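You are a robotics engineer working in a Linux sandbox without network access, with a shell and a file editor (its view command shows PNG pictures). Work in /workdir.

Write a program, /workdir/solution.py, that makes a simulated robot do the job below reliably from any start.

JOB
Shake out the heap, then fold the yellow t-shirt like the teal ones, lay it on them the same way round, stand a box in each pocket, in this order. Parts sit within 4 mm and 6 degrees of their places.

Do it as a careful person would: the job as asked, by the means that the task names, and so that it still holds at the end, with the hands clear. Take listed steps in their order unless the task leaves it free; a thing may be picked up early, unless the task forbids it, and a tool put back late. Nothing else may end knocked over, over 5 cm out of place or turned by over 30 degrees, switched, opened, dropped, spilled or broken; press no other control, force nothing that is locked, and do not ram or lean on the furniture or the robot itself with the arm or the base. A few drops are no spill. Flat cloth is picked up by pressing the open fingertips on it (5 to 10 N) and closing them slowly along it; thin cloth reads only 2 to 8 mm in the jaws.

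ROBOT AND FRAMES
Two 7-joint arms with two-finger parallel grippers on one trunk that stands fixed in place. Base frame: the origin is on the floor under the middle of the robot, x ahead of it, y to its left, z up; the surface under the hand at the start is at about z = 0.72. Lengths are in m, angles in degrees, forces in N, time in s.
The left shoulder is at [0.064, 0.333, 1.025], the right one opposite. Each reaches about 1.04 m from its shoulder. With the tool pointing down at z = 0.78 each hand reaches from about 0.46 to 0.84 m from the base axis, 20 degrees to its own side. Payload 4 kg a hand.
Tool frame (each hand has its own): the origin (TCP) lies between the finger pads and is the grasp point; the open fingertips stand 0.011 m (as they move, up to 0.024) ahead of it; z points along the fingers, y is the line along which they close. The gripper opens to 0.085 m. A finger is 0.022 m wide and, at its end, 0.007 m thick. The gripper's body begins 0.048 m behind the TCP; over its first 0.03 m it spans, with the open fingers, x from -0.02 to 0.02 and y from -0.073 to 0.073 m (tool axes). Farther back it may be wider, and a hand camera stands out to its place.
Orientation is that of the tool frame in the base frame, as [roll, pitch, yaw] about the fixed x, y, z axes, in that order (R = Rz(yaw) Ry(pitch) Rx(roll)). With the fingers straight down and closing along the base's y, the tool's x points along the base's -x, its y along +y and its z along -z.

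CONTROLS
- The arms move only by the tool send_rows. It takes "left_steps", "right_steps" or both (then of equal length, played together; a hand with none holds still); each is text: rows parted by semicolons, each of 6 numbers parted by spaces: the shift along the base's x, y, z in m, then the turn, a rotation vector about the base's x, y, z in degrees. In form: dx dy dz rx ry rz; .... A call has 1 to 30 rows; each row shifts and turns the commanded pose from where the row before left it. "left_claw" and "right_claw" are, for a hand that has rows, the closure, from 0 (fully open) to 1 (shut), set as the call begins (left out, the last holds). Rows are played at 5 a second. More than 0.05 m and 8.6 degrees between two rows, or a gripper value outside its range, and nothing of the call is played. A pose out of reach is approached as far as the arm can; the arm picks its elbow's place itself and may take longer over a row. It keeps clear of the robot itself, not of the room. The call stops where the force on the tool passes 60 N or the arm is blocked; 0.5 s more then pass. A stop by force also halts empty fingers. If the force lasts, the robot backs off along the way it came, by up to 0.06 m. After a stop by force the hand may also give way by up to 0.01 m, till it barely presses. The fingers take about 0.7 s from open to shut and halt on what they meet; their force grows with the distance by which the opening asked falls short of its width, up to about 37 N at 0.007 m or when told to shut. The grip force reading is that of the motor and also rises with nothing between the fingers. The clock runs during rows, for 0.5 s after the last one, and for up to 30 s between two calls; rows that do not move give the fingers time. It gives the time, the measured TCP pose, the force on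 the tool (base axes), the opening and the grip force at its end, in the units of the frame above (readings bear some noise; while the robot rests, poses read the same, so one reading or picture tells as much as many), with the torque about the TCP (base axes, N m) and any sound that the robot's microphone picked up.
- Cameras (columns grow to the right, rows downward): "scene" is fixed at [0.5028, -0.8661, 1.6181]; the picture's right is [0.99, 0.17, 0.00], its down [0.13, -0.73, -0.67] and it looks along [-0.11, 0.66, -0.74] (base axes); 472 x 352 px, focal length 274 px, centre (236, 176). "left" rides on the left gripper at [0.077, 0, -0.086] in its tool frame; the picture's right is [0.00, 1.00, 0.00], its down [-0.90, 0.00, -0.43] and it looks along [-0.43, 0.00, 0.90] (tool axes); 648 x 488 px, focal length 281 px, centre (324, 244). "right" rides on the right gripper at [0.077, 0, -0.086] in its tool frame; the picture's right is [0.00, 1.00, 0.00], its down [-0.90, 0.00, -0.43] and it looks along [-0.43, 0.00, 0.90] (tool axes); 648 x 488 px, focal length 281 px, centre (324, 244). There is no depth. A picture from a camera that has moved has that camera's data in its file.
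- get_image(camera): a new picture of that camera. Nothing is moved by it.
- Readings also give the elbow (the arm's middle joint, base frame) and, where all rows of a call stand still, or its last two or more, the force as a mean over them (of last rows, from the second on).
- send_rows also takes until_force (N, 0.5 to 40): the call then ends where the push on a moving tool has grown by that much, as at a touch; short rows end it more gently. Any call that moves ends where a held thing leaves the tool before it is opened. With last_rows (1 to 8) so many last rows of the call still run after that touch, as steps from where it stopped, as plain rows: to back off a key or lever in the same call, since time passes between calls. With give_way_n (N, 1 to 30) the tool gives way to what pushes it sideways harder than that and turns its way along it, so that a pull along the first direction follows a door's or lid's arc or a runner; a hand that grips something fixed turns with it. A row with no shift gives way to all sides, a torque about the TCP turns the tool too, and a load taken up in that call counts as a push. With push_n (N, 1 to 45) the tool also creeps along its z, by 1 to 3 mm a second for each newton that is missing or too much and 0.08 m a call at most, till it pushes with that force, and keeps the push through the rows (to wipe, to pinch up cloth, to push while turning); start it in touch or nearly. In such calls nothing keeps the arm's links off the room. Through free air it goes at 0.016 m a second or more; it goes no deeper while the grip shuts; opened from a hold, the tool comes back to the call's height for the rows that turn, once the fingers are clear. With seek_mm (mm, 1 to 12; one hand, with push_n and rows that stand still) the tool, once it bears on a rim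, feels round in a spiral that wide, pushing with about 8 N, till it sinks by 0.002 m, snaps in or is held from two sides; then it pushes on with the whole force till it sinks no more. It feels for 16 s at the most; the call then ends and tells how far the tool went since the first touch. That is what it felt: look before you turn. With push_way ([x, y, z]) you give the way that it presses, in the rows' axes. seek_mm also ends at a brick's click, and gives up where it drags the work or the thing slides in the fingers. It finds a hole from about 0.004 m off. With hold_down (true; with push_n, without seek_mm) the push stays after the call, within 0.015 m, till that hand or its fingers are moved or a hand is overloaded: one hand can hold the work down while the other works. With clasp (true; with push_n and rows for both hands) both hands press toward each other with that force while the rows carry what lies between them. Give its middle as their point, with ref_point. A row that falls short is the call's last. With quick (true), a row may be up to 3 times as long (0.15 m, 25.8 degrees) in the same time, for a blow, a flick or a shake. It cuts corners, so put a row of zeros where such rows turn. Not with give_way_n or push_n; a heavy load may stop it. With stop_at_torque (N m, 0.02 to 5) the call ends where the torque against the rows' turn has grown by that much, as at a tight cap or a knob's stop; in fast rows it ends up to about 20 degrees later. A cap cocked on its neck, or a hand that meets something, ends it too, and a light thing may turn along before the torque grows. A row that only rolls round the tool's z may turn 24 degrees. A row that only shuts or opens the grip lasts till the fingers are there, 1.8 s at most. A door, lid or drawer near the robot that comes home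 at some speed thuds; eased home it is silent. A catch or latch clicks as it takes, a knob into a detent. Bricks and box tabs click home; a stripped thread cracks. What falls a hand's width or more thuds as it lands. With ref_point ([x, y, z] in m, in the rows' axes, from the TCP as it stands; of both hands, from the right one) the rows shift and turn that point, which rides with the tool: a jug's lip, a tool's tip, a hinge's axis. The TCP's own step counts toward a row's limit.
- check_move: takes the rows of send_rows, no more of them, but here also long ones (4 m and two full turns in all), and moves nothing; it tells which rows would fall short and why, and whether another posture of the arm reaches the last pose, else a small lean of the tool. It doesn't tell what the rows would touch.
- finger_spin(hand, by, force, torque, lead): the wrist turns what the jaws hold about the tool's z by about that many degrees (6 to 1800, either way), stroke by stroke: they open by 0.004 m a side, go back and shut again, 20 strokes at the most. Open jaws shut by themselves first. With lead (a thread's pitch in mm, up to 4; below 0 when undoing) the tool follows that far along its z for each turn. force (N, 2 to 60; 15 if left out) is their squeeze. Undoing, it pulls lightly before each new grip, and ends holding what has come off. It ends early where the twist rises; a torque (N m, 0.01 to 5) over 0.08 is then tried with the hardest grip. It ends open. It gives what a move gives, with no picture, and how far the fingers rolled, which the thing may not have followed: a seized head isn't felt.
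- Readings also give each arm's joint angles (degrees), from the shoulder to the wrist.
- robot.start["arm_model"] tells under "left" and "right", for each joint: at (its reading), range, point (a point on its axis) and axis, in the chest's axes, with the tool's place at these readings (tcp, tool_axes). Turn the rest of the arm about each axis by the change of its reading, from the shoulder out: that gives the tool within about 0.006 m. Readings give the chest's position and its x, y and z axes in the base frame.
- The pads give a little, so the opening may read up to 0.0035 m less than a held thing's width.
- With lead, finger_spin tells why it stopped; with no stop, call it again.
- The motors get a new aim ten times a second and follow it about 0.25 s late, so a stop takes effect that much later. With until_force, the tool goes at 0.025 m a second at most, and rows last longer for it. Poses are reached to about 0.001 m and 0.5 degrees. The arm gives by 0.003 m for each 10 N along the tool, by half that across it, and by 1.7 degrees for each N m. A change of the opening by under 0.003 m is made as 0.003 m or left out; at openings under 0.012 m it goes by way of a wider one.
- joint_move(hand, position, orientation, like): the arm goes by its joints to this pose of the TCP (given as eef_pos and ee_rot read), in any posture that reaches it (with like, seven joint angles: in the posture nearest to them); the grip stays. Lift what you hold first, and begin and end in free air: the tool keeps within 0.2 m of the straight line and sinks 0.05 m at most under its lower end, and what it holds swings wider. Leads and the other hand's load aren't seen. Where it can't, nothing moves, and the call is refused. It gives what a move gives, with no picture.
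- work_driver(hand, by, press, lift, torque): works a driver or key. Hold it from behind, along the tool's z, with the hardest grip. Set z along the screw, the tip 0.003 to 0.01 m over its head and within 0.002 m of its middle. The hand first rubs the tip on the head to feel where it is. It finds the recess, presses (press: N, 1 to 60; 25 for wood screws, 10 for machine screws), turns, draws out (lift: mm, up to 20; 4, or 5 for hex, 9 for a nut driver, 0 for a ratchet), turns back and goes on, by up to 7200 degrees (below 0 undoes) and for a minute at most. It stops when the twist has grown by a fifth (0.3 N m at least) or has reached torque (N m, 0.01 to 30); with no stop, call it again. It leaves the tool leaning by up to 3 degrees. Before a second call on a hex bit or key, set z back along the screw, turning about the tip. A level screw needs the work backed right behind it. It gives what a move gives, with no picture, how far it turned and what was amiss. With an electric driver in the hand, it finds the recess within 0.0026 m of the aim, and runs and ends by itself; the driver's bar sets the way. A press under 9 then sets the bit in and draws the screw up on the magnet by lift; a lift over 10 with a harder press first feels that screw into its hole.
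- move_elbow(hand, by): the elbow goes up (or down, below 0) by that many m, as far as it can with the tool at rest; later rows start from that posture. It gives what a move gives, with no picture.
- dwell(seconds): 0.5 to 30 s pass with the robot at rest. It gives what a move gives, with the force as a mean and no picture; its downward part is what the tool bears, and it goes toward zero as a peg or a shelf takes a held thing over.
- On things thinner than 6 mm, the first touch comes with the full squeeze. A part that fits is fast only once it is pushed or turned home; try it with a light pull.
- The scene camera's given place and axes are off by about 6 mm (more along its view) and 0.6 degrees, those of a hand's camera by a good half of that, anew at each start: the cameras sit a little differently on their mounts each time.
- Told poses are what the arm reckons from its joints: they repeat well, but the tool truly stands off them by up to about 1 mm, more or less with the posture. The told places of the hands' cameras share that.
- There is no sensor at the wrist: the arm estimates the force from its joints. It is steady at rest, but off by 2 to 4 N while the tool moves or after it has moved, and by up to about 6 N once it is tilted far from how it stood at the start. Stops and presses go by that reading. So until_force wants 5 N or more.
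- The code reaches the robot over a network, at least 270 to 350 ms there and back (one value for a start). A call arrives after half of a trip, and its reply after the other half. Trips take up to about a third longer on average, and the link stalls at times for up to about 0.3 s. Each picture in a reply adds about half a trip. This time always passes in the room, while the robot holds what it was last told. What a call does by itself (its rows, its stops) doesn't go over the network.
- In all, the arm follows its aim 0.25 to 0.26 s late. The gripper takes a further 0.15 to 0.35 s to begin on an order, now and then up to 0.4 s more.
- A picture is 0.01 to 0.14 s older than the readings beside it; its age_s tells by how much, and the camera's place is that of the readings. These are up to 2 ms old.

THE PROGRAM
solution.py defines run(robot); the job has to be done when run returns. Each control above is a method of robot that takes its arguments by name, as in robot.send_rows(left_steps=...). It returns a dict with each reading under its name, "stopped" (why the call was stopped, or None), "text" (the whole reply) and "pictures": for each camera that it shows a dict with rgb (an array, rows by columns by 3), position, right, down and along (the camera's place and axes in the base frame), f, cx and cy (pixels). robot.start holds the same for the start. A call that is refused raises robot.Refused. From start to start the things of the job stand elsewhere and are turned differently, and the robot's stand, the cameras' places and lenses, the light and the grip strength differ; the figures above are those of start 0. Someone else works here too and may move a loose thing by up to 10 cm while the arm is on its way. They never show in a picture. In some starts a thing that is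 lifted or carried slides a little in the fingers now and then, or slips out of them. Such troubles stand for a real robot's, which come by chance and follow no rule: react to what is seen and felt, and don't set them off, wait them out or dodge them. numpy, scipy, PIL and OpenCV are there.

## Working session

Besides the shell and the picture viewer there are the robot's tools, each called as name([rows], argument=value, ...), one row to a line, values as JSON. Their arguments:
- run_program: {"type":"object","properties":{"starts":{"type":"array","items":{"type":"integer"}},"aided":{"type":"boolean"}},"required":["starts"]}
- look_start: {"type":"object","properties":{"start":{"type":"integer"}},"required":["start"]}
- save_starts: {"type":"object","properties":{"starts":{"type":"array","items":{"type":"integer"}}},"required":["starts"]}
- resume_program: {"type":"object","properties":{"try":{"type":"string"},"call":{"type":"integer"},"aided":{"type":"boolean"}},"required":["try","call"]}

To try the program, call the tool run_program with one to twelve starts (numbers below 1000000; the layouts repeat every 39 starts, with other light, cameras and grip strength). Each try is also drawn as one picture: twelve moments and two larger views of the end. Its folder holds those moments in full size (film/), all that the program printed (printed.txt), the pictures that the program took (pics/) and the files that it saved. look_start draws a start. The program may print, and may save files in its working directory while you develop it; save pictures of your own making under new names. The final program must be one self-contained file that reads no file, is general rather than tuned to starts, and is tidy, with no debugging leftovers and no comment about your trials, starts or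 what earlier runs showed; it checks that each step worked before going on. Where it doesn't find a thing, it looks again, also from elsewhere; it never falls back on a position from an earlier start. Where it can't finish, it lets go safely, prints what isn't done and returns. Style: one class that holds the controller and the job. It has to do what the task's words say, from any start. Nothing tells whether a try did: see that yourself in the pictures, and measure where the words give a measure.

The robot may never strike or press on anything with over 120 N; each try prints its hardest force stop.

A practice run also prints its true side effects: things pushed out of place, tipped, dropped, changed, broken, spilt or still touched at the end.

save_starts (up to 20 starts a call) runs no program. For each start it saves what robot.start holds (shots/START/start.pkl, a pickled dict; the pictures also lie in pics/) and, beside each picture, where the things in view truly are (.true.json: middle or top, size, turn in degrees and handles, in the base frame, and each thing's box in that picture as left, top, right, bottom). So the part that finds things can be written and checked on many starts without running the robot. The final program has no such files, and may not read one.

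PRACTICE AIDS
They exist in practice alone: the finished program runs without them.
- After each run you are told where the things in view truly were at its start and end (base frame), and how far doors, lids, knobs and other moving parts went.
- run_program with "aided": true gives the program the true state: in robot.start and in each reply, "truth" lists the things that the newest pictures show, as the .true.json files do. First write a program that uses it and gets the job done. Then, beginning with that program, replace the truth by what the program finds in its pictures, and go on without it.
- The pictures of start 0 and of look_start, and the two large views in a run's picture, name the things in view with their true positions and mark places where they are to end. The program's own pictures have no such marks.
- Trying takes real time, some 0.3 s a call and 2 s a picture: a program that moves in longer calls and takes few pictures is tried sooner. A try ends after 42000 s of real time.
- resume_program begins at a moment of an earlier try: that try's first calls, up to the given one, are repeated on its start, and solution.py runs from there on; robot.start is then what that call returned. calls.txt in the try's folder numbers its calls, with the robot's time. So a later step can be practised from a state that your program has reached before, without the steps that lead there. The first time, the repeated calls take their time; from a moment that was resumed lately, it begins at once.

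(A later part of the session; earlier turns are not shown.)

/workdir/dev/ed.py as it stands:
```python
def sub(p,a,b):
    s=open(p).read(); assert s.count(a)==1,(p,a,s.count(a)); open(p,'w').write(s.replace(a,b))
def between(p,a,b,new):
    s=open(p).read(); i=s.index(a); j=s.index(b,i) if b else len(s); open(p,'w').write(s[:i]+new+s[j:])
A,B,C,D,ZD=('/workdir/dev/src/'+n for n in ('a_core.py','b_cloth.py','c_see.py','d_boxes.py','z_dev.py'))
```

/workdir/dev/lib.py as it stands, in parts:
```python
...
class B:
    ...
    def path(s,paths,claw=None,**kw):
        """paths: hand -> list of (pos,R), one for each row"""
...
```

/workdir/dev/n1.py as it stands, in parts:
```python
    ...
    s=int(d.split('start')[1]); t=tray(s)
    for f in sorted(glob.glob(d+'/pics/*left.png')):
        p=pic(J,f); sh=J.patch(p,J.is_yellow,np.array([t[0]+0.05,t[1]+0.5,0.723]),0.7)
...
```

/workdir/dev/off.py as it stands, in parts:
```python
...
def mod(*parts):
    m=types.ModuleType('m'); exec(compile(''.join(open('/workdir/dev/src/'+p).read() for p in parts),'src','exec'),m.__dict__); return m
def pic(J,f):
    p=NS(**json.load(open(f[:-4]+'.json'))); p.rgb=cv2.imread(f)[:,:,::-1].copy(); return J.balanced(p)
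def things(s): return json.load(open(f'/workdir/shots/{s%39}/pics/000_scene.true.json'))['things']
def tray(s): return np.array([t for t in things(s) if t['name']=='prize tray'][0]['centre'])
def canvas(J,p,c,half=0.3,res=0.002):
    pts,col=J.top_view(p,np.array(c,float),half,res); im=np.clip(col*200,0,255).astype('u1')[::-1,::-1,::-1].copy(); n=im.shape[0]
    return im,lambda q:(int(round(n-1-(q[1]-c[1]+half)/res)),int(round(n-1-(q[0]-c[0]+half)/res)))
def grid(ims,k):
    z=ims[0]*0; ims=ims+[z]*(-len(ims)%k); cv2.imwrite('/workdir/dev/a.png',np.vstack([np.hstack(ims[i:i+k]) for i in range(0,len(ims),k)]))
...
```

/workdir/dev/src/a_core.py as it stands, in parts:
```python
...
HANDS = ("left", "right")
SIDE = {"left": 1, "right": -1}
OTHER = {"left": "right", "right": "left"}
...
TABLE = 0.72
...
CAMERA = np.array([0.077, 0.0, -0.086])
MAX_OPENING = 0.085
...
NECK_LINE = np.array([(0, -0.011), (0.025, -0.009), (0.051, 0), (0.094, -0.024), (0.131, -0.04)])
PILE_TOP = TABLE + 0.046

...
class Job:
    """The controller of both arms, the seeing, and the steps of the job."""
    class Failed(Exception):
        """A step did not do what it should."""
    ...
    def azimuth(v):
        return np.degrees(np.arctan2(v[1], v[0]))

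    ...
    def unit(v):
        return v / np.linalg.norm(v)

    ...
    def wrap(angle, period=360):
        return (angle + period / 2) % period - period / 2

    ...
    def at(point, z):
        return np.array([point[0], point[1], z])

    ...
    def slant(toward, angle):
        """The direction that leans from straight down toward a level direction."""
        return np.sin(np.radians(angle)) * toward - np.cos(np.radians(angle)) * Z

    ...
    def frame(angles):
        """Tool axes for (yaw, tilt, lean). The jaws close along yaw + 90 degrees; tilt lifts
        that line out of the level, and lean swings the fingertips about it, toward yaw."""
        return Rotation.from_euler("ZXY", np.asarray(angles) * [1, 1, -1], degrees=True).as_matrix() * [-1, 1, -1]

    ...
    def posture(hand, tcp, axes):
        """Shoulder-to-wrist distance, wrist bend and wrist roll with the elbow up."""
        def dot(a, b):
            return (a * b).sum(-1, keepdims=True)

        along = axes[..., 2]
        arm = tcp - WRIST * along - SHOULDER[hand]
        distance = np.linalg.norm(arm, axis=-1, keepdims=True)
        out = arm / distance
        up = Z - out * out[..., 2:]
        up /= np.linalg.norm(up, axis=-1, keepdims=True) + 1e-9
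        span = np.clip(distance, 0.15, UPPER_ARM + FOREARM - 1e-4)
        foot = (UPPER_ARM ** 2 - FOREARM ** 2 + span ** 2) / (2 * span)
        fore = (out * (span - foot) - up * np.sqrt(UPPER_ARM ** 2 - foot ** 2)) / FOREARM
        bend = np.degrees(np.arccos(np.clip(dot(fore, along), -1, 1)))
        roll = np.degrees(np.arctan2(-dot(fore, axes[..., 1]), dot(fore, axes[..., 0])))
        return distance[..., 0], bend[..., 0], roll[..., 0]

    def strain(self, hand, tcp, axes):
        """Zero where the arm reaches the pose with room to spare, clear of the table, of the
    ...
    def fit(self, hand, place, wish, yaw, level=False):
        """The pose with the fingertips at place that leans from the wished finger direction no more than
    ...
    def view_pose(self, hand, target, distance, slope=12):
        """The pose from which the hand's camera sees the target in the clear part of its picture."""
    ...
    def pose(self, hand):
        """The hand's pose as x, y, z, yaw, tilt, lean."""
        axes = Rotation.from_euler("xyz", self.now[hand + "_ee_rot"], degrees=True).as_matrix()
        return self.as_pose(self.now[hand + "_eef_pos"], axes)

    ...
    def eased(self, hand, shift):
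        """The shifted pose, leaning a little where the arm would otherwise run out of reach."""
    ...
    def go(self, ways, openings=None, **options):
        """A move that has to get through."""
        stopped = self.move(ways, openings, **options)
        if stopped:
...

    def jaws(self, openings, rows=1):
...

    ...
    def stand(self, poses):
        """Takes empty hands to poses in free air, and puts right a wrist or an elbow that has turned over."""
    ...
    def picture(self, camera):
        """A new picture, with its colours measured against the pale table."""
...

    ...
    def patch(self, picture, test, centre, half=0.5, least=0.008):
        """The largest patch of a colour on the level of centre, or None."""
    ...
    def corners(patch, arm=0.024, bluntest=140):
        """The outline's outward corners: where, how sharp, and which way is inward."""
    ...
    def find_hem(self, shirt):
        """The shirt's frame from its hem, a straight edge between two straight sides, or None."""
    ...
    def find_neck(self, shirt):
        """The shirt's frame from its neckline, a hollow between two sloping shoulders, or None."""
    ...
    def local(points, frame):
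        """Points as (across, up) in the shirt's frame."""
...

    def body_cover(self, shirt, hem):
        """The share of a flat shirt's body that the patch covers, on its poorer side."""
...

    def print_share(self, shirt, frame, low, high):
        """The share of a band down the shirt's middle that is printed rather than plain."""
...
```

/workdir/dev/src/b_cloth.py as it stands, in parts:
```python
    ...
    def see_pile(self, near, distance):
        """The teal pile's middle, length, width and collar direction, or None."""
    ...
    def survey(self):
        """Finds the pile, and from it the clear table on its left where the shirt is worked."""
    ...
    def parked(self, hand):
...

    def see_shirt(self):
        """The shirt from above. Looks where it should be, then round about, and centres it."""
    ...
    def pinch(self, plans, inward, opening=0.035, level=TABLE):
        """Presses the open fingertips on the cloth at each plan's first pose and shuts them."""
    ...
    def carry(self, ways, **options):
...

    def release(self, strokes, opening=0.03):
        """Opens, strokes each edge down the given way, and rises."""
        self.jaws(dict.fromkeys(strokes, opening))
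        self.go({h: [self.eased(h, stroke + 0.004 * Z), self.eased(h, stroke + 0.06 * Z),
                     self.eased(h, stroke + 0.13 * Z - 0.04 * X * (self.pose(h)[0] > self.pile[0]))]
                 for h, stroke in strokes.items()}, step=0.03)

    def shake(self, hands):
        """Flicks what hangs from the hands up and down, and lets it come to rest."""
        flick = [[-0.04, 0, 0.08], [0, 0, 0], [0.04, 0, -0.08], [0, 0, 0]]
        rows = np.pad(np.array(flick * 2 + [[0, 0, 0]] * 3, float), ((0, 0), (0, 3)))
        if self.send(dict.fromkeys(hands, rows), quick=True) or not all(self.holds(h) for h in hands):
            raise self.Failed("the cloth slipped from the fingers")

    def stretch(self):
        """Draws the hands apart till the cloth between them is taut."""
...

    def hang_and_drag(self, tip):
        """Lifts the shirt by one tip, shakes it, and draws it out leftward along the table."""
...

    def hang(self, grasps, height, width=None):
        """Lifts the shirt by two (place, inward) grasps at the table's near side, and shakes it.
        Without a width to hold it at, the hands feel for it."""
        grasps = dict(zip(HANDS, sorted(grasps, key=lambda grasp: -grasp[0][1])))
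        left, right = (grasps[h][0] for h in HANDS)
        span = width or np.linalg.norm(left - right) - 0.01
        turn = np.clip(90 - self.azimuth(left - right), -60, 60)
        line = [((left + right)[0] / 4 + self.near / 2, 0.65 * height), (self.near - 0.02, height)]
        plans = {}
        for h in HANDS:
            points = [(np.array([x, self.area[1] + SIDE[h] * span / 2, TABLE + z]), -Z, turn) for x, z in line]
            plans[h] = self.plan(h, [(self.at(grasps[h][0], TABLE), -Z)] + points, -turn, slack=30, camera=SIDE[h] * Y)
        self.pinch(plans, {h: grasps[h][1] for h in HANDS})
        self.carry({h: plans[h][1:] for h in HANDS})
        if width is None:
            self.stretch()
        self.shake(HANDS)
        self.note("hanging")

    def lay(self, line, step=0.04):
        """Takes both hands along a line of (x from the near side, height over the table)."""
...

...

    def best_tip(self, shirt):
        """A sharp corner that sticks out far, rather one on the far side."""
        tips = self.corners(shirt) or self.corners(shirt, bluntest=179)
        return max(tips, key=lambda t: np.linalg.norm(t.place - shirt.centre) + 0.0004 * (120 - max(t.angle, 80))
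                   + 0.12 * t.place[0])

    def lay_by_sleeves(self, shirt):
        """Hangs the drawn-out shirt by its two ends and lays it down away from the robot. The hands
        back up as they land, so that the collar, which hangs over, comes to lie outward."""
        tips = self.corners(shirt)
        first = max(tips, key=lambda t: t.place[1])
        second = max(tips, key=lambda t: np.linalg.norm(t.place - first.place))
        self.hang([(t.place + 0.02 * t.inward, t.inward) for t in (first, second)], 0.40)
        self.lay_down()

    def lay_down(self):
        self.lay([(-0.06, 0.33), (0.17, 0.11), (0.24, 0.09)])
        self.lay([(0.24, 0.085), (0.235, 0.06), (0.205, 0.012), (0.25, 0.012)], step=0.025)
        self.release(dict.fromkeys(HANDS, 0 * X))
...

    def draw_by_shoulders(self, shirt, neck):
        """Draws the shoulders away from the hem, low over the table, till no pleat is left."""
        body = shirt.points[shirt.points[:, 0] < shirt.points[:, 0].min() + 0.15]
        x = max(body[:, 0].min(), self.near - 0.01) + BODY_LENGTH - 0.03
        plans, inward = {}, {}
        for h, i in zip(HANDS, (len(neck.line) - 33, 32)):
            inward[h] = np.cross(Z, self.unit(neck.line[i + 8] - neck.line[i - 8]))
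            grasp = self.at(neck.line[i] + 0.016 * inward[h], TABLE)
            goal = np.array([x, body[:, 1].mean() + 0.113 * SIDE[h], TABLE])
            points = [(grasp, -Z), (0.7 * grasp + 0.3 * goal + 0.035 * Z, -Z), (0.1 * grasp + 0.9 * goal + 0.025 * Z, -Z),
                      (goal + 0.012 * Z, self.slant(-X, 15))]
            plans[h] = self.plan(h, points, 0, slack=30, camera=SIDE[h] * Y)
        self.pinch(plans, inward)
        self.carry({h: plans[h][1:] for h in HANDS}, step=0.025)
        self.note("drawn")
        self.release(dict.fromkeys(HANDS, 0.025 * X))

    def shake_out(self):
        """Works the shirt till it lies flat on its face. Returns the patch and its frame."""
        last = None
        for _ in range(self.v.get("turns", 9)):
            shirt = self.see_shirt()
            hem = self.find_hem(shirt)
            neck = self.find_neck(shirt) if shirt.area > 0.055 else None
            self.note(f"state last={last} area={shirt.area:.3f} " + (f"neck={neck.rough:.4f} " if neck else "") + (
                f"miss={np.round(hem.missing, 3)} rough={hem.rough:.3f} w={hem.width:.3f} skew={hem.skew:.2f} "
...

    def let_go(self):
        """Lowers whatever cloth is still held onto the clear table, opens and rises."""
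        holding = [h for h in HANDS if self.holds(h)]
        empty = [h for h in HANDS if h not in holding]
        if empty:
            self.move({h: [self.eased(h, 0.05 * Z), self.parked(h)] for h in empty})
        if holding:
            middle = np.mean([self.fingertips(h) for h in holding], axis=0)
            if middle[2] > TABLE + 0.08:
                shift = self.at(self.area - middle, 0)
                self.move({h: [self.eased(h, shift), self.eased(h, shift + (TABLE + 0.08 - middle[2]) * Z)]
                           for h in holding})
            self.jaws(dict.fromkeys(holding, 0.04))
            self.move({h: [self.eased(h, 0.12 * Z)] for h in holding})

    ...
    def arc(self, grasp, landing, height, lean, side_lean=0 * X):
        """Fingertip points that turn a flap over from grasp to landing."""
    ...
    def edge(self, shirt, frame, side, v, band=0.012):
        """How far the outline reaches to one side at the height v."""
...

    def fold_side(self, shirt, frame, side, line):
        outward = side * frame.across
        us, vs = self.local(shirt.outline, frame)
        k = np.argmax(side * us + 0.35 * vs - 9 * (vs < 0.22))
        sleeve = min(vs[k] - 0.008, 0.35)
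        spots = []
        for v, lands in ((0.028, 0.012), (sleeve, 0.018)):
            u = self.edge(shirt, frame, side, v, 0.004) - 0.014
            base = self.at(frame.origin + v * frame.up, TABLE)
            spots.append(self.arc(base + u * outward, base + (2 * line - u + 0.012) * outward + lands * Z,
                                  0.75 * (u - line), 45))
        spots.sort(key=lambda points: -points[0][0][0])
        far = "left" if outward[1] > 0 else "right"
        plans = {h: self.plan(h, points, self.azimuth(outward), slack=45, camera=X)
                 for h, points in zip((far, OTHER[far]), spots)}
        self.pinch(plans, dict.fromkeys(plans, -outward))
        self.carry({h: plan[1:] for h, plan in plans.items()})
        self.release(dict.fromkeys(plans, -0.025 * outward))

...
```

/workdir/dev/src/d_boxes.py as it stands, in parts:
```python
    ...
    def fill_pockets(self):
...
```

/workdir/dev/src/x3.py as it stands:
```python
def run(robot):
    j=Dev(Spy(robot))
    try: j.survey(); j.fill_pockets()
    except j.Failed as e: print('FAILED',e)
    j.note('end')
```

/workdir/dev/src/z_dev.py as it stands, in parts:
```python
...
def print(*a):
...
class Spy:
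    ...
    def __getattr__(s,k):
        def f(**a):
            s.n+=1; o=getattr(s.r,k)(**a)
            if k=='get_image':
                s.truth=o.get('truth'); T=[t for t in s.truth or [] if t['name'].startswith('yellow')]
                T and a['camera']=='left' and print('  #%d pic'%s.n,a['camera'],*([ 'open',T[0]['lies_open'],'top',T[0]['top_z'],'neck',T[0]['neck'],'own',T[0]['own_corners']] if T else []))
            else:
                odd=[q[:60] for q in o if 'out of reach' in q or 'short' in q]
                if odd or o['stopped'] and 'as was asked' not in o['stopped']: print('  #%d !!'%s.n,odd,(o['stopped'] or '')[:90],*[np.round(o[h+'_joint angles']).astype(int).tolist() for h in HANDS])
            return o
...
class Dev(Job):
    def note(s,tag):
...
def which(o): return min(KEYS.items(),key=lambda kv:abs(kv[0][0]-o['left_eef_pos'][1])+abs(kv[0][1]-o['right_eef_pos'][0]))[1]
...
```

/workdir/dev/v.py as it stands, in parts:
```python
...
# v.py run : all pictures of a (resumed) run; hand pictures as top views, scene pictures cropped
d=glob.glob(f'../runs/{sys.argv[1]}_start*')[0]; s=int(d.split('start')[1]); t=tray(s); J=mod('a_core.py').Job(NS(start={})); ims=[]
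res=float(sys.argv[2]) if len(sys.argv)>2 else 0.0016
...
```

View /workdir/dev/a.png

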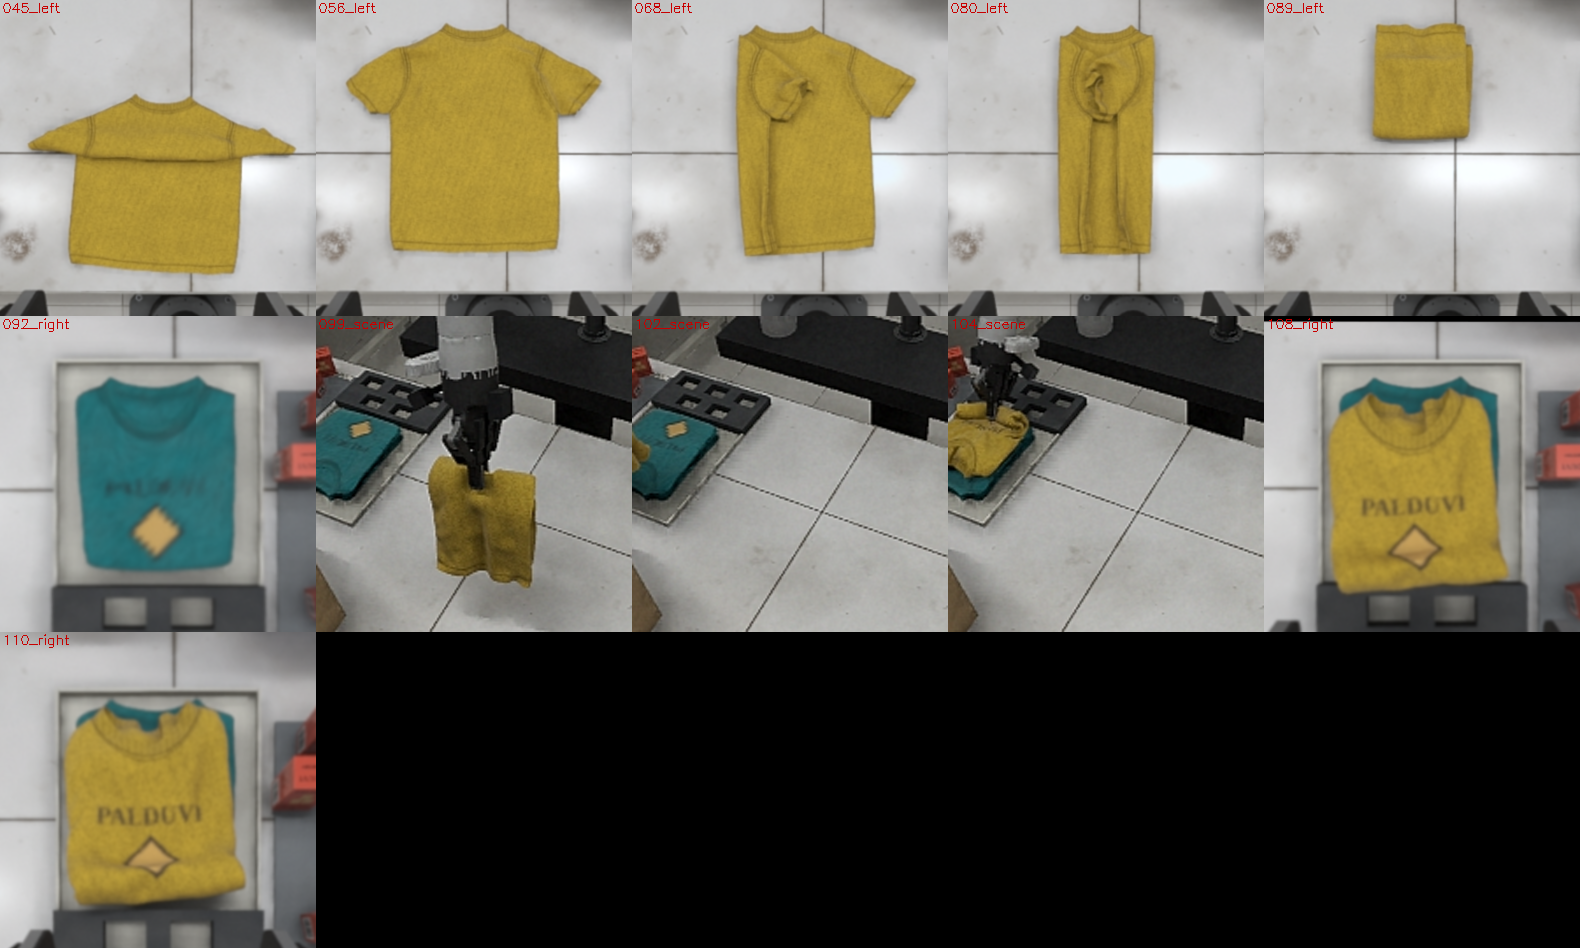

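View /workdir/start0/pics/000_scene.png

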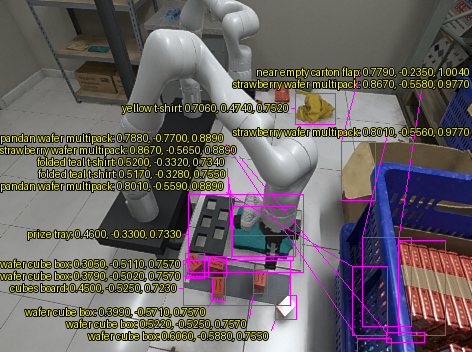

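```bash
cd /workdir/dev; ls ../runs | grep ^011 | tr '\n' ' '; cat > p12.py <<'E'
from off import *
J=mod('a_core.py').Job(NS(start={})); rows=[[],[],[]]
for d in sorted(glob.glob(f'../runs/{sys.argv[1]}_start*')):
    s=int(d.split('start')[1]); t=tray(s); fs=sorted(glob.glob(d+'/pics/*left.png'))
    for r,f in zip(rows,fs[1:4]):
        p=pic(J,f); sh=J.patch(p,J.is_yellow,np.array([t[0]+0.05,t[1]+0.5,0.722]),0.7)
        im,px=canvas(J,p,sh.centre,0.3,0.0024); cv2.putText(im,str(s),(2,12),0,0.45,(0,0,200),1)
        for c in J.corners(sh): cv2.circle(im,px(c.place),2,(255,0,0),-1)
        r.append(im[40:-40])
grid(rows[0][:6]+rows[1][:6]+rows[2][:6]+rows[0][6:]+rows[1][6:]+rows[2][6:],6)
E
python3 p12.py 011
```

```text
011_start11 011_start13 011_start14 011_start2 011_start21 011_start25 011_start27 011_start28 011_start3 011_start6 011_start8 011_start9 
```

View /workdir/dev/a.png

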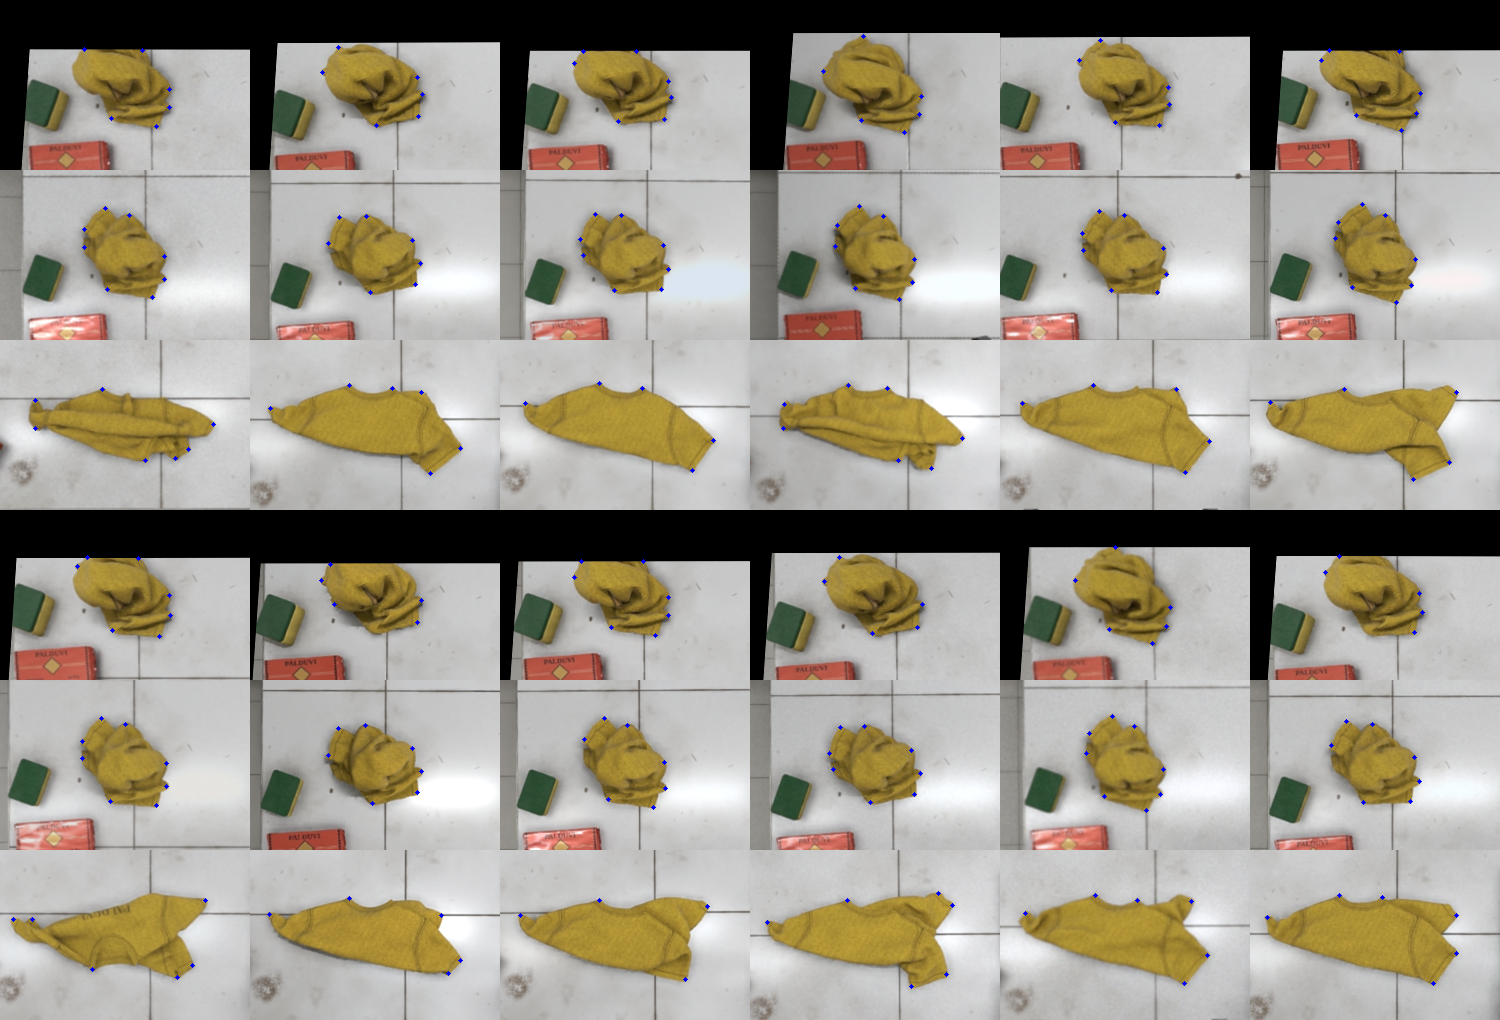

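```bash
cd /workdir/dev; cp -r src src_018; python3 - <<'E'
from ed import *
between(B,"    def release(self","    def shake(self",'''    def release(self, strokes, opening=0.03, rise=0.004):
        """Opens, strokes each edge down the given way, and rises."""
        self.jaws(dict.fromkeys(strokes, opening))
        self.go({h: [self.eased(h, stroke + rise * Z), self.eased(h, stroke + 0.06 * Z),
                     self.eased(h, stroke + 0.13 * Z - 0.04 * X * (self.pose(h)[0] > self.pile[0]))]
                 for h, stroke in strokes.items()}, step=0.03)

''')
between(B,"    def lay_by_sleeves(","    def draw_by_shoulders",'''    def lay_by_sleeves(self, shirt):
        """Hangs the drawn-out shirt by its two ends and lays it down away from the robot. The hands
        back up as they land, so that the collar, which hangs over, comes to lie outward."""
        tips = self.corners(shirt)
        first = max(tips, key=lambda t: t.place[1])
        second = max(tips, key=lambda t: np.linalg.norm(t.place - first.place) - 0.27 * t.place[0])
        self.hang([(t.place + 0.02 * t.inward, t.inward) for t in (first, second)], 0.40)
        self.lay([(-0.06, 0.33), (0.17, 0.11), (0.24, 0.09)])
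        self.lay([(0.24, 0.085), (0.235, 0.06), (0.205, 0.012), (0.25, 0.012)], step=0.025)
        self.release(dict.fromkeys(HANDS, 0 * X))

''')
sub(B,"BODY_LENGTH - 0.03\n","BODY_LENGTH - 0.045\n")
sub(B,'''    def hang(self, grasps, height, width=None):
        """Lifts the shirt by two (place, inward) grasps at the table's near side, and shakes it.
        Without a width to hold it at, the hands feel for it."""''','''    def hang(self, grasps, height):
        """Lifts the shirt by two (place, inward) grasps at the table's near side, stretches it and shakes it."""''')
sub(B,"span = width or np","span = np")
sub(B,'''        if width is None:
            self.stretch()
''','''        self.stretch()
''')
between(B,"    def shake_out(self","    def let_go",'''    def lies_flat(self, shirt, hem, neck):
        """Whether the whole body lies open and square, with both sleeves out."""
        across, length = self.local(neck.origin, hem)
        reach = self.local(shirt.outline, hem)[0] - across
        self.note(f"flat across={across:.3f} length={length:.3f} reach={reach.min():.3f} {reach.max():.3f}")
        return (self.body_cover(shirt, hem) > 0.94 and max(hem.missing) < 0.02 and hem.skew < 0.1
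                and abs(across) < 0.03 and length > 0.405 and min(reach.max(), -reach.min()) > 0.2)

    def shake_out(self):
        """Works the shirt till it lies flat on its face, collar away. Returns it, and its frame."""
        done = [None]
        for _ in range(self.v.get("turns", 14)):
            shirt = self.see_shirt()
            hem = self.find_hem(shirt)
            neck = self.find_neck(shirt) if shirt.area > 0.055 else None
            face_up = (hem and self.print_share(shirt, hem, 0.15, 0.35) > 0.02
                       or neck and self.print_share(shirt, neck, -0.24, -0.08) > 0.02)
            spread = neck and neck.up[0] > 0.8 and not face_up
            self.note(f"state last={done[-1]} area={shirt.area:.3f} up={face_up} " + (f"neck={neck.rough:.4f} " if neck else "") + (
                f"miss={np.round(hem.missing, 3)} rough={hem.rough:.3f} w={hem.width:.3f} skew={hem.skew:.2f} "
                f"cover={self.body_cover(shirt, hem):.3f}" if hem else ""))
            if spread and hem and self.lies_flat(shirt, hem, neck):
                up = self.unit(neck.origin - hem.origin)
                return shirt, SimpleNamespace(origin=hem.origin, up=up, across=np.cross(Z, up))
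            try:
                if spread and done[-2:] != ["draw", "draw"]:
                    self.draw_by_shoulders(shirt, neck)
                    done.append("draw")
                elif done[-1] == "drag" and len(self.corners(shirt)) > 1:
                    self.lay_by_sleeves(shirt)
                    done.append("lay")
                else:
                    self.hang_and_drag(self.best_tip(shirt, hem or neck, face_up, done[-1] == "lay"))
                    done.append("drag")
            except self.Failed as trouble:
                print(trouble)
                self.let_go()
                done.append(None)
        raise self.Failed("the shirt would not lie flat")

''')
between(B,"    def best_tip(","    def lay_by_sleeves",'''    def best_tip(self, shirt, frame, face_up, laid):
        """The tip to lift the shirt by: the wearer's left sleeve if that can be told, else one of
        the two ends that it was laid by, else a sharp corner that sticks out, rather a far one."""
        tips = self.corners(shirt) or self.corners(shirt, bluntest=179)
        if frame:
            way = 0.4 * frame.up + (-frame.across if face_up else frame.across)
        elif laid:
            way = self.chance.choice([1, -1]) * Y + 0.2 * X
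        else:
            return max(tips, key=lambda t: np.linalg.norm(t.place - shirt.centre) + 0.12 * t.place[0]
                       - 0.0004 * max(t.angle, 80))
        return max(tips, key=lambda t: t.place @ way)

''')
between(B,"    def fold_side(",None,'''    def fold_side(self, shirt, frame, side):
        """Turns one side over by its hem corner and its sleeve. Returns the shirt as it then lies."""
        outward = side * frame.across
        us, vs = self.local(shirt.outline, frame)
        below, opening, low, stroke = self.v["sleeve"]
        sleeve = min(vs[np.argmax(side * us + 0.35 * vs - 9 * (vs < 0.22))] - below, 0.35)
        spots = []
        for v, lands in ((0.028, 0.012), (sleeve, low + 0.004 * (side < 0))):
            u = self.edge(shirt, frame, side, v, 0.004) - 0.4 * opening
            base = self.at(frame.origin + v * frame.up, TABLE)
            spots.append(self.arc(base + u * outward, base + (2 * FOLD_LINE - u + 0.35 * opening) * outward + lands * Z,
                                  0.75 * (u - FOLD_LINE), 45))
        spots.sort(key=lambda points: -points[0][0][0])
        far = "left" if outward[1] > 0 else "right"
        plans = {h: self.plan(h, points, self.azimuth(outward), slack=45, camera=X)
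                 for h, points in zip((far, OTHER[far]), spots)}
        self.pinch(plans, dict.fromkeys(plans, -outward), opening)
        self.carry({h: plan[1:] for h, plan in plans.items()})
        self.release(dict.fromkeys(plans, -stroke * outward))
        shirt = self.see_shirt()
        self.profile(shirt, frame)
        edges = np.array([self.edge(shirt, frame, side, v) for v in np.arange(0.03, 0.38, 0.03)])
        if abs(edges - FOLD_LINE + 0.005).max() > 0.03:
            raise self.Failed("the side did not fold straight")
        return shirt

    def end(self, shirt, frame, sign, u, band=0.012):
        """How far the outline reaches toward the collar (sign 1) or the hem (-1), at u across."""
        us, vs = self.local(shirt.outline, frame)
        there = abs(us - u) < band
        if not there.any():
            raise self.Failed("the shirt is not where it was")
        return sign * (sign * vs[there]).max()

    def profile(self, shirt, frame):
        us, vs = self.local(shirt.outline, frame)
        ticks = np.arange(vs.min() + 0.02, vs.max() - 0.01, 0.045)
        self.note(f"v {vs.min():.3f} {vs.max():.3f} u+ {[int(1000 * self.edge(shirt, frame, 1, v)) for v in ticks]} u- {[int(1000 * self.edge(shirt, frame, -1, v)) for v in ticks]}")

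    def fold_half(self, shirt, frame):
        """Turns the hem end over onto the shoulders. Returns the shirt as it then lies."""
        line = (self.end(shirt, frame, -1, 0, 0.06) + self.end(shirt, frame, 1, 0, 0.08)) / 2 - 0.016
        middle = np.median([self.edge(shirt, frame, 1, v) - self.edge(shirt, frame, -1, v) for v in (0.05, 0.15, 0.25, 0.35)]) / 2
        plans = {}
        for h in HANDS:
            side = SIDE[h] * np.sign(frame.across[1])
            u = side * (self.edge(shirt, frame, side, 0.03) - 0.018)
            v = self.end(shirt, frame, -1, u, 0.004) + 0.014
            base = self.at(frame.origin + u * frame.across, TABLE)
            landing = self.at(frame.origin + (middle + side * 0.074) * frame.across, TABLE + 0.028) + (2 * line - v - 0.015) * frame.up
            points = self.arc(base + v * frame.up, landing, 0.7 * (line - v), 30, -0.2 * SIDE[h] * Y)
            plans[h] = self.plan(h, points, self.azimuth(frame.up), slack=15, camera=SIDE[h] * Y)
        self.pinch(plans, dict.fromkeys(plans, frame.up), opening=0.04, level=TABLE + 0.001)
        self.carry({h: plan[1:] for h, plan in plans.items()})
        self.release(dict.fromkeys(HANDS, 0.02 * frame.up), rise=0.012)
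        shirt = self.see_shirt()
        self.profile(shirt, frame)
        return shirt

    def fold(self, shirt, frame):
        self.profile(shirt, frame)
        for side in (1, -1):
            shirt = self.fold_side(shirt, frame, side)
        shirt = self.fold_half(shirt, frame)
        packet = self.rectangle(shirt, frame.up)
        self.note(f"packet {packet}")
        if not (0.195 < packet.length < 0.255 and 0.16 < packet.width < 0.215 and packet.filled > 0.82):
            raise self.Failed("the shirt did not fold neatly")
        return shirt, packet

    def rectangle(self, patch, up):
        """The smallest rectangle round a patch, as a frame at its middle that points about the way of up."""
        middle, sizes, angle = cv2.minAreaRect(patch.outline[:, :2].astype(np.float32))
        quarters = round((self.azimuth(up) - angle) / 90)
        up = self.way(angle + 90 * quarters)
        return SimpleNamespace(origin=self.at(middle, patch.centre[2]), up=up, across=np.cross(Z, up), length=sizes[quarters % 2],
                               width=sizes[1 - quarters % 2], filled=patch.area / np.prod(sizes))

    def lay_on_pile(self, shirt, packet):
        """Lifts the folded shirt by the middle of its crease, turns it, and lays it out over the pile
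        from the collar end, so that its front comes to lie on top."""
        pile = self.see_pile(self.pile, 0.42)
        self.note(f"pile {pile}")
        opening, inset, low, stroke, wipe = self.v["lay"]
        bite = inset + opening / 2
        hang = packet.length - bite
        turn = self.wrap(self.azimuth(-pile.up) - self.azimuth(packet.up))
        grasp = self.at(packet.origin + (self.end(shirt, packet, -1, 0) + inset) * packet.up, TABLE)
        foot = pile.middle + pile.up * (packet.length / 2 + 0.004)
        aloft = self.at(grasp + 0.6 * hang * packet.up, PILE_TOP + hang + 0.07)
        points = [(grasp, -Z), (grasp + 0.25 * hang * packet.up + 0.6 * hang * Z, -Z), (aloft, -Z),
                  (self.at(self.pile + 0.24 * Y, aloft[2]), -Z, turn),
                  (foot + (hang + 0.07) * Z, -Z, turn),
                  (foot + (hang + 0.015) * Z, -Z, turn),
                  (foot - 0.5 * hang * pile.up + 0.6 * hang * Z, -Z, turn),
                  (foot - 0.9 * hang * pile.up + 0.25 * hang * Z, self.slant(pile.up, 15), turn),
                  (foot - hang * pile.up + low * Z, self.slant(pile.up, 30), turn)]
        plan = self.plan("right", points, self.azimuth(packet.up), camera=-Y)
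        self.stand({"left": self.parked("left")})
        self.pinch({"right": plan}, {"right": packet.up}, opening=opening, level=TABLE + 0.002)
        self.carry({"right": plan[1:5]}, step=0.035, rest=4)
        self.carry({"right": plan[5:]}, step=0.025)
        self.note("laid")
        self.picture("scene")
        self.release({"right": -stroke * pile.up}, opening=0.035)
        self.show(pile)
        if wipe:
            crease = pile.middle - pile.up * packet.length / 2
            plan = self.plan("right", [(crease + x * pile.up + z * Z, -Z) for x, z in
                                       ((0.07, 0.1), (0.07, 0.045), (0.045, wipe + 0.008), (0.012, wipe), (0.012, 0.1))], 90, camera=X)
            self.go({"right": [p - np.r_[0.011 * Z, 0, 0, 0] for p in plan]}, {"right": MAX_OPENING}, step=0.02)
            self.show(pile)

    def show(self, pile):
        self.go({"right": [self.view_pose("right", self.pile, 0.4, 4)]}, {"right": MAX_OPENING})
        patch = self.patch(self.picture("right"), self.is_yellow, self.pile + 0.015 * Z, half=0.4)
        r = self.rectangle(patch, pile.up)
        self.note(f"on pile {((r.origin - pile.middle) * 1e3).round()} turn {self.azimuth(r.up):.0f} {r.length:.3f} {r.width:.3f} {r.filled:.2f}")
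        self.go({"right": [self.as_side()]})
        self.picture("right")

    def as_side(self):
        axes = self.frame(np.array([270., 0, -30]))
        return np.r_[self.pile + [0, -0.19, 0.2] - axes @ CAMERA, 270, 0, -30]
''')
sub(A,"PILE_TOP = ","FOLD_LINE = 0.101           # from the shirt's middle to where its sides are turned over\nPILE_TOP = ")
sub(ZD,"""T and a['camera']=='left' and print('  #%d pic'%s.n,a['camera'],*([ 'open',T[0]['lies_open'],'top',T[0]['top_z'],'neck',T[0]['neck'],'own',T[0]['own_corners']] if T else []))""",
"""T and s.cloth and print('  #%d pic'%s.n,a['camera'],'open',T[0]['lies_open'],'top',T[0]['top_z'],'mid',T[0]['centre'],'size',T[0].get('size'),'neck',T[0]['neck'])""")
sub(ZD,"s.n=0;","s.n=0; s.cloth=True;")
open('src/x4.py','w').write('''def run(robot):
    j=Dev(Spy(robot)); k=[14,6,7,26,2,11,21,27,3,24,25,31].index(which(j.now))
    j.v=dict(turns=8,sleeve=[(.008,.035,.016,.025),(.03,.035,.012,.04),(.008,.024,.012,.04)][k%3],lay=[(.045,.016,.008,.04,0.02),(.06,.024,.008,.055,0.02),(.036,.012,.006,.03,0.014),(.045,.016,.002,.05,0.014)][k//3])
    print(j.v)
    try:
        j.survey(); j.lay_on_pile(*j.fold(*j.shake_out()))
    except j.Failed as e: print('FAILED',e); j.let_go()
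    j.robot.cloth=False
    try: j.stand({'left':j.parked('left')}); j.fill_pockets()
    except j.Failed as e: print('FAILED',e)
    j.note('end')
''')
E
python3 - <<'E'
import sys; sys.path.insert(0,'/workdir/dev')
from off import *
T=things(14); print([t for t in T if 'shirt' in t['name']])
M=mod('a_core.py','b_cloth.py','c_see.py','d_boxes.py'); J=M.Job(NS(start={}))
for s in (14,6,2,11,21,24):
    J.pile=np.array([*tray(s)[:2],.766])+[.057,0,0]; p=J.as_side(); print(s,J.strain('right',p[:3],J.frame(p[3:])).round(), (J.frame(p[3:])@[-.43,0,.9]).round(2), p.round(2))
E
```

```text
[{'name': 'yellow t-shirt', 'centre': [0.763, 0.504, 0.752], 'corners': [[0.869, 0.575, 0.728], [0.786, 0.61, 0.722], [0.681, 0.413, 0.723], [0.736, 0.394, 0.724]], 'top_z': 0.831, 'own_corners': [[0.784, 0.427, 0.721], [0.762, 0.496, 0.721], [0.849, 0.573, 0.721], [0.7, 0.434, 0.721]], 'lies_open': 0.21, 'neck': [0.768, 0.591, 0.725], 'box': [276, 270, 352, 352]}, {'name': 'folded teal t-shirt', 'centre': [0.567, -0.328, 0.755], 'size': [0.189, 0.229, 0.021], 'yaw': -90.0, 'tilt': 0, 'foot_top_z': [0.745, 0.766], 'box': [72, 141, 142, 190]}, {'name': 'folded teal t-shirt', 'centre': [0.57, -0.332, 0.734], 'size': [0.189, 0.229, 0.021], 'yaw': -90.0, 'tilt': 0, 'foot_top_z': [0.722, 0.746], 'box': [74, 155, 143, 194]}]
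14 0.0 [ 0.    0.08 -0.99] [  0.57  -0.54   0.85 270.     0.   -30.  ]
6 0.0 [ 0.    0.08 -0.99] [  0.47  -0.59   0.85 270.     0.   -30.  ]
2 0.0 [ 0.    0.08 -0.99] [  0.52  -0.29   0.85 270.     0.   -30.  ]
11 0.0 [ 0.    0.08 -0.99] [  0.67  -0.44   0.85 270.     0.   -30.  ]
21 98.0 [ 0.    0.08 -0.99] [  0.52  -0.79   0.85 270.     0.   -30.  ]
24 0.0 [ 0.    0.08 -0.99] [  0.62  -0.59   0.85 270.     0.   -30.  ]
```

```bash
cd /workdir/dev; python3 - <<'E'
from ed import *
between(B,'''        self.go({"right": [self.as_side()]})''',None,'''        self.go({"left": [self.fit("left", self.pile + [0, 0.24, 0.06], self.slant(-Y, 63), 90)[0]]})
        self.picture("left")
        self.go({"left": [self.parked("left")]})
''')
sub(ZD,"""'size',T[0].get('size'),'neck',T[0]['neck'])""","""'size',np.linalg.norm(np.diff(np.array(T[0]['corners'])[:3,:2],axis=0),axis=1).round(3),'neck',T[0]['neck'],*([T[0]['corners']] if T[0]['top_z']>.78 and T[0]['lies_open']>.22 else []))""")
sub(B,'''        self.go({"right": [self.view_pose("right", self.pile, 0.4, 4)]}, {"right": MAX_OPENING})''','''        self.stand({"right": self.view_pose("right", self.pile, 0.42, 6)})''')
E
./mk.sh a_core.py b_cloth.py c_see.py d_boxes.py z_dev.py x4.py; python3 -m pyflakes ../solution.py 2>/dev/null | head; python3 - <<'E'
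import sys; sys.path.insert(0,'/workdir/dev')
from off import *
M=mod('a_core.py','b_cloth.py','c_see.py','d_boxes.py')
class D(M.Job):
    def note(s,t): print('   ',t)
    def see_shirt(s): return s.next.pop(0)
    def pinch(s,plans,*a,**k): [print(h,[int(s.strain(h,p[:3],s.frame(p[3:]))) for p in pl],(pl[0]*[1e3,1e3,1e3,1,1,1]).round(),(pl[-1]*[1e3,1e3,1e3,1,1,1]).round()) for h,pl in plans.items()]
    def carry(s,*a,**k): pass
    release=stand=go=show=carry
    def picture(s,c): pass
    def see_pile(s,*a): return NS(middle=s.pile,up=M.X)
J=D(NS(start={})); J.pile=np.array([.567,-.328,.766]); J.near=.317; J.area=np.array([.537,.122,.72]); J.v=dict(sleeve=(.03,.035,.012,.04),lay=(.045,.016,.008,.04,.02))
J.next=[J.patch(pic(J,f'../runs/015_start14/pics/{n:03}_left.png'),J.is_yellow,J.area+[0,0,.003],.7) for n in (45,56,68,80,89)]
J.lay_on_pile(*J.fold(*J.shake_out()))
for s in (14,6,2,11,21,24):
    J.pile=np.array([*tray(s)[:2],.766])+[.057,0,0]; print(J.fit("left", J.pile + [0, 0.24, 0.06], J.slant(-M.Y, 63), 90))
E
```

```text
    state last=None area=0.103 up=False neck=0.0013 miss=[0.011 0.011] rough=0.002 w=0.320 skew=0.00 cover=0.753
    flat across=0.002 length=0.327 reach=-0.254 0.244
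left [0, 0, 0, 0] [609. 224. 743. -90.   0.   0.] [718. 236. 756. -90.  -6.   0.]
right [0, 0, 0, 0] [600.   1. 743.  90.   0.   0.] [715.   7. 757.  90.  -3.   6.]
    drawn
    state last=draw area=0.140 up=False neck=0.0012 miss=[0.009 0.01 ] rough=0.001 w=0.317 skew=0.00 cover=0.996
    flat across=-0.000 length=0.426 reach=-0.236 0.240
    v -0.001 0.427 u+ [157, 157, 157, 157, 157, 160, 232, 235, 175] u- [155, 158, 158, 158, 156, 158, 225, 234, 155]
left [0, 0, 0, 0, 0, 0, 0, 0, 0] [652. 326. 743. 180.   0.   0.] [650. 110. 753. 180. -42.  -6.]
right [0, 0, 0, 0, 0, 0, 0, 0, 0] [392. 262. 743. 180.   0.   0.] [392. 173. 751. 180. -45.   0.]
    v -0.009 0.423 u+ [88, 91, 95, 97, 99, 99, 100, 99, 97] u- [155, 158, 156, 153, 152, 148, 215, 234, 163]
right [0, 0, 0, 0, 0, 0, 0, 0, 0] [ 655.  -86.  744. -180.    0.   -3.] [ 647.  115.  762. -180.   18.  -24.]
left [0, 0, 0, 0, 0, 0, 0, 0, 0] [ 392.  -24.  743. -180.    0.    0.] [ 392.   61.  751. -180.   45.    0.]
    v -0.006 0.423 u+ [86, 87, 89, 89, 89, 89, 89, 89, 87] u- [81, 82, 84, 84, 86, 86, 86, 88, 88]
left [0, 0, 0, 0, 0, 0, 0, 0, 0] [373. 193. 745. -90.   0.  12.] [726. 199. 774. -90.  -6.  12.]
right [0, 0, 0, 0, 0, 0, 0, 0, 0] [373.  49. 745.  90.   0.  12.] [724.  38. 774.  90.   0.  24.]
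    v 0.211 0.429 u+ [91, 89, 89, 87, 85] u- [86, 90, 92, 94, 78]
    packet namespace(origin=array([0.68426102, 0.11663686, 0.723     ]), up=array([ 0.99975533, -0.02211961,  0.        ]), across=array([ 0.02211961,  0.99975533, -0.        ]), length=0.21991026401519775, width=0.1833128035068512, filled=np.float64(0.9427379936382899))
    pile namespace(middle=array([ 0.567, -0.328,  0.766]), up=array([1., 0., 0.]))
right [0, 0, 0, 0, 0, 0, 0, 0, 0] [593. 119. 743.  89.   0.   0.] [ 489. -328.  796.  -90.   30.    0.]
    laid
(array([ 5.67000000e-01, -7.03978565e-02,  8.46469849e-01,  9.00000000e+01,
        0.00000000e+00, -6.30000000e+01]), np.float64(7.173326781738209))
(array([  0.467     ,  -0.12039786,   0.84646985,  90.        ,
         0.        , -63.        ]), np.float64(7.886720708313951))
(array([  0.517     ,   0.17960214,   0.84646985,  90.        ,
         0.        , -63.        ]), np.float64(7.744144332396026))
(array([ 6.67000000e-01,  2.96021435e-02,  8.46469849e-01,  9.00000000e+01,
        0.00000000e+00, -6.30000000e+01]), np.float64(6.510004035475132))
(array([  0.517     ,  -0.32039786,   0.84646985,  90.        ,
         0.        , -63.        ]), np.float64(6.520845960448705))
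(array([  0.617     ,  -0.12039786,   0.84646985,  90.        ,
         0.        , -63.        ]), np.float64(6.594462049926486))
```

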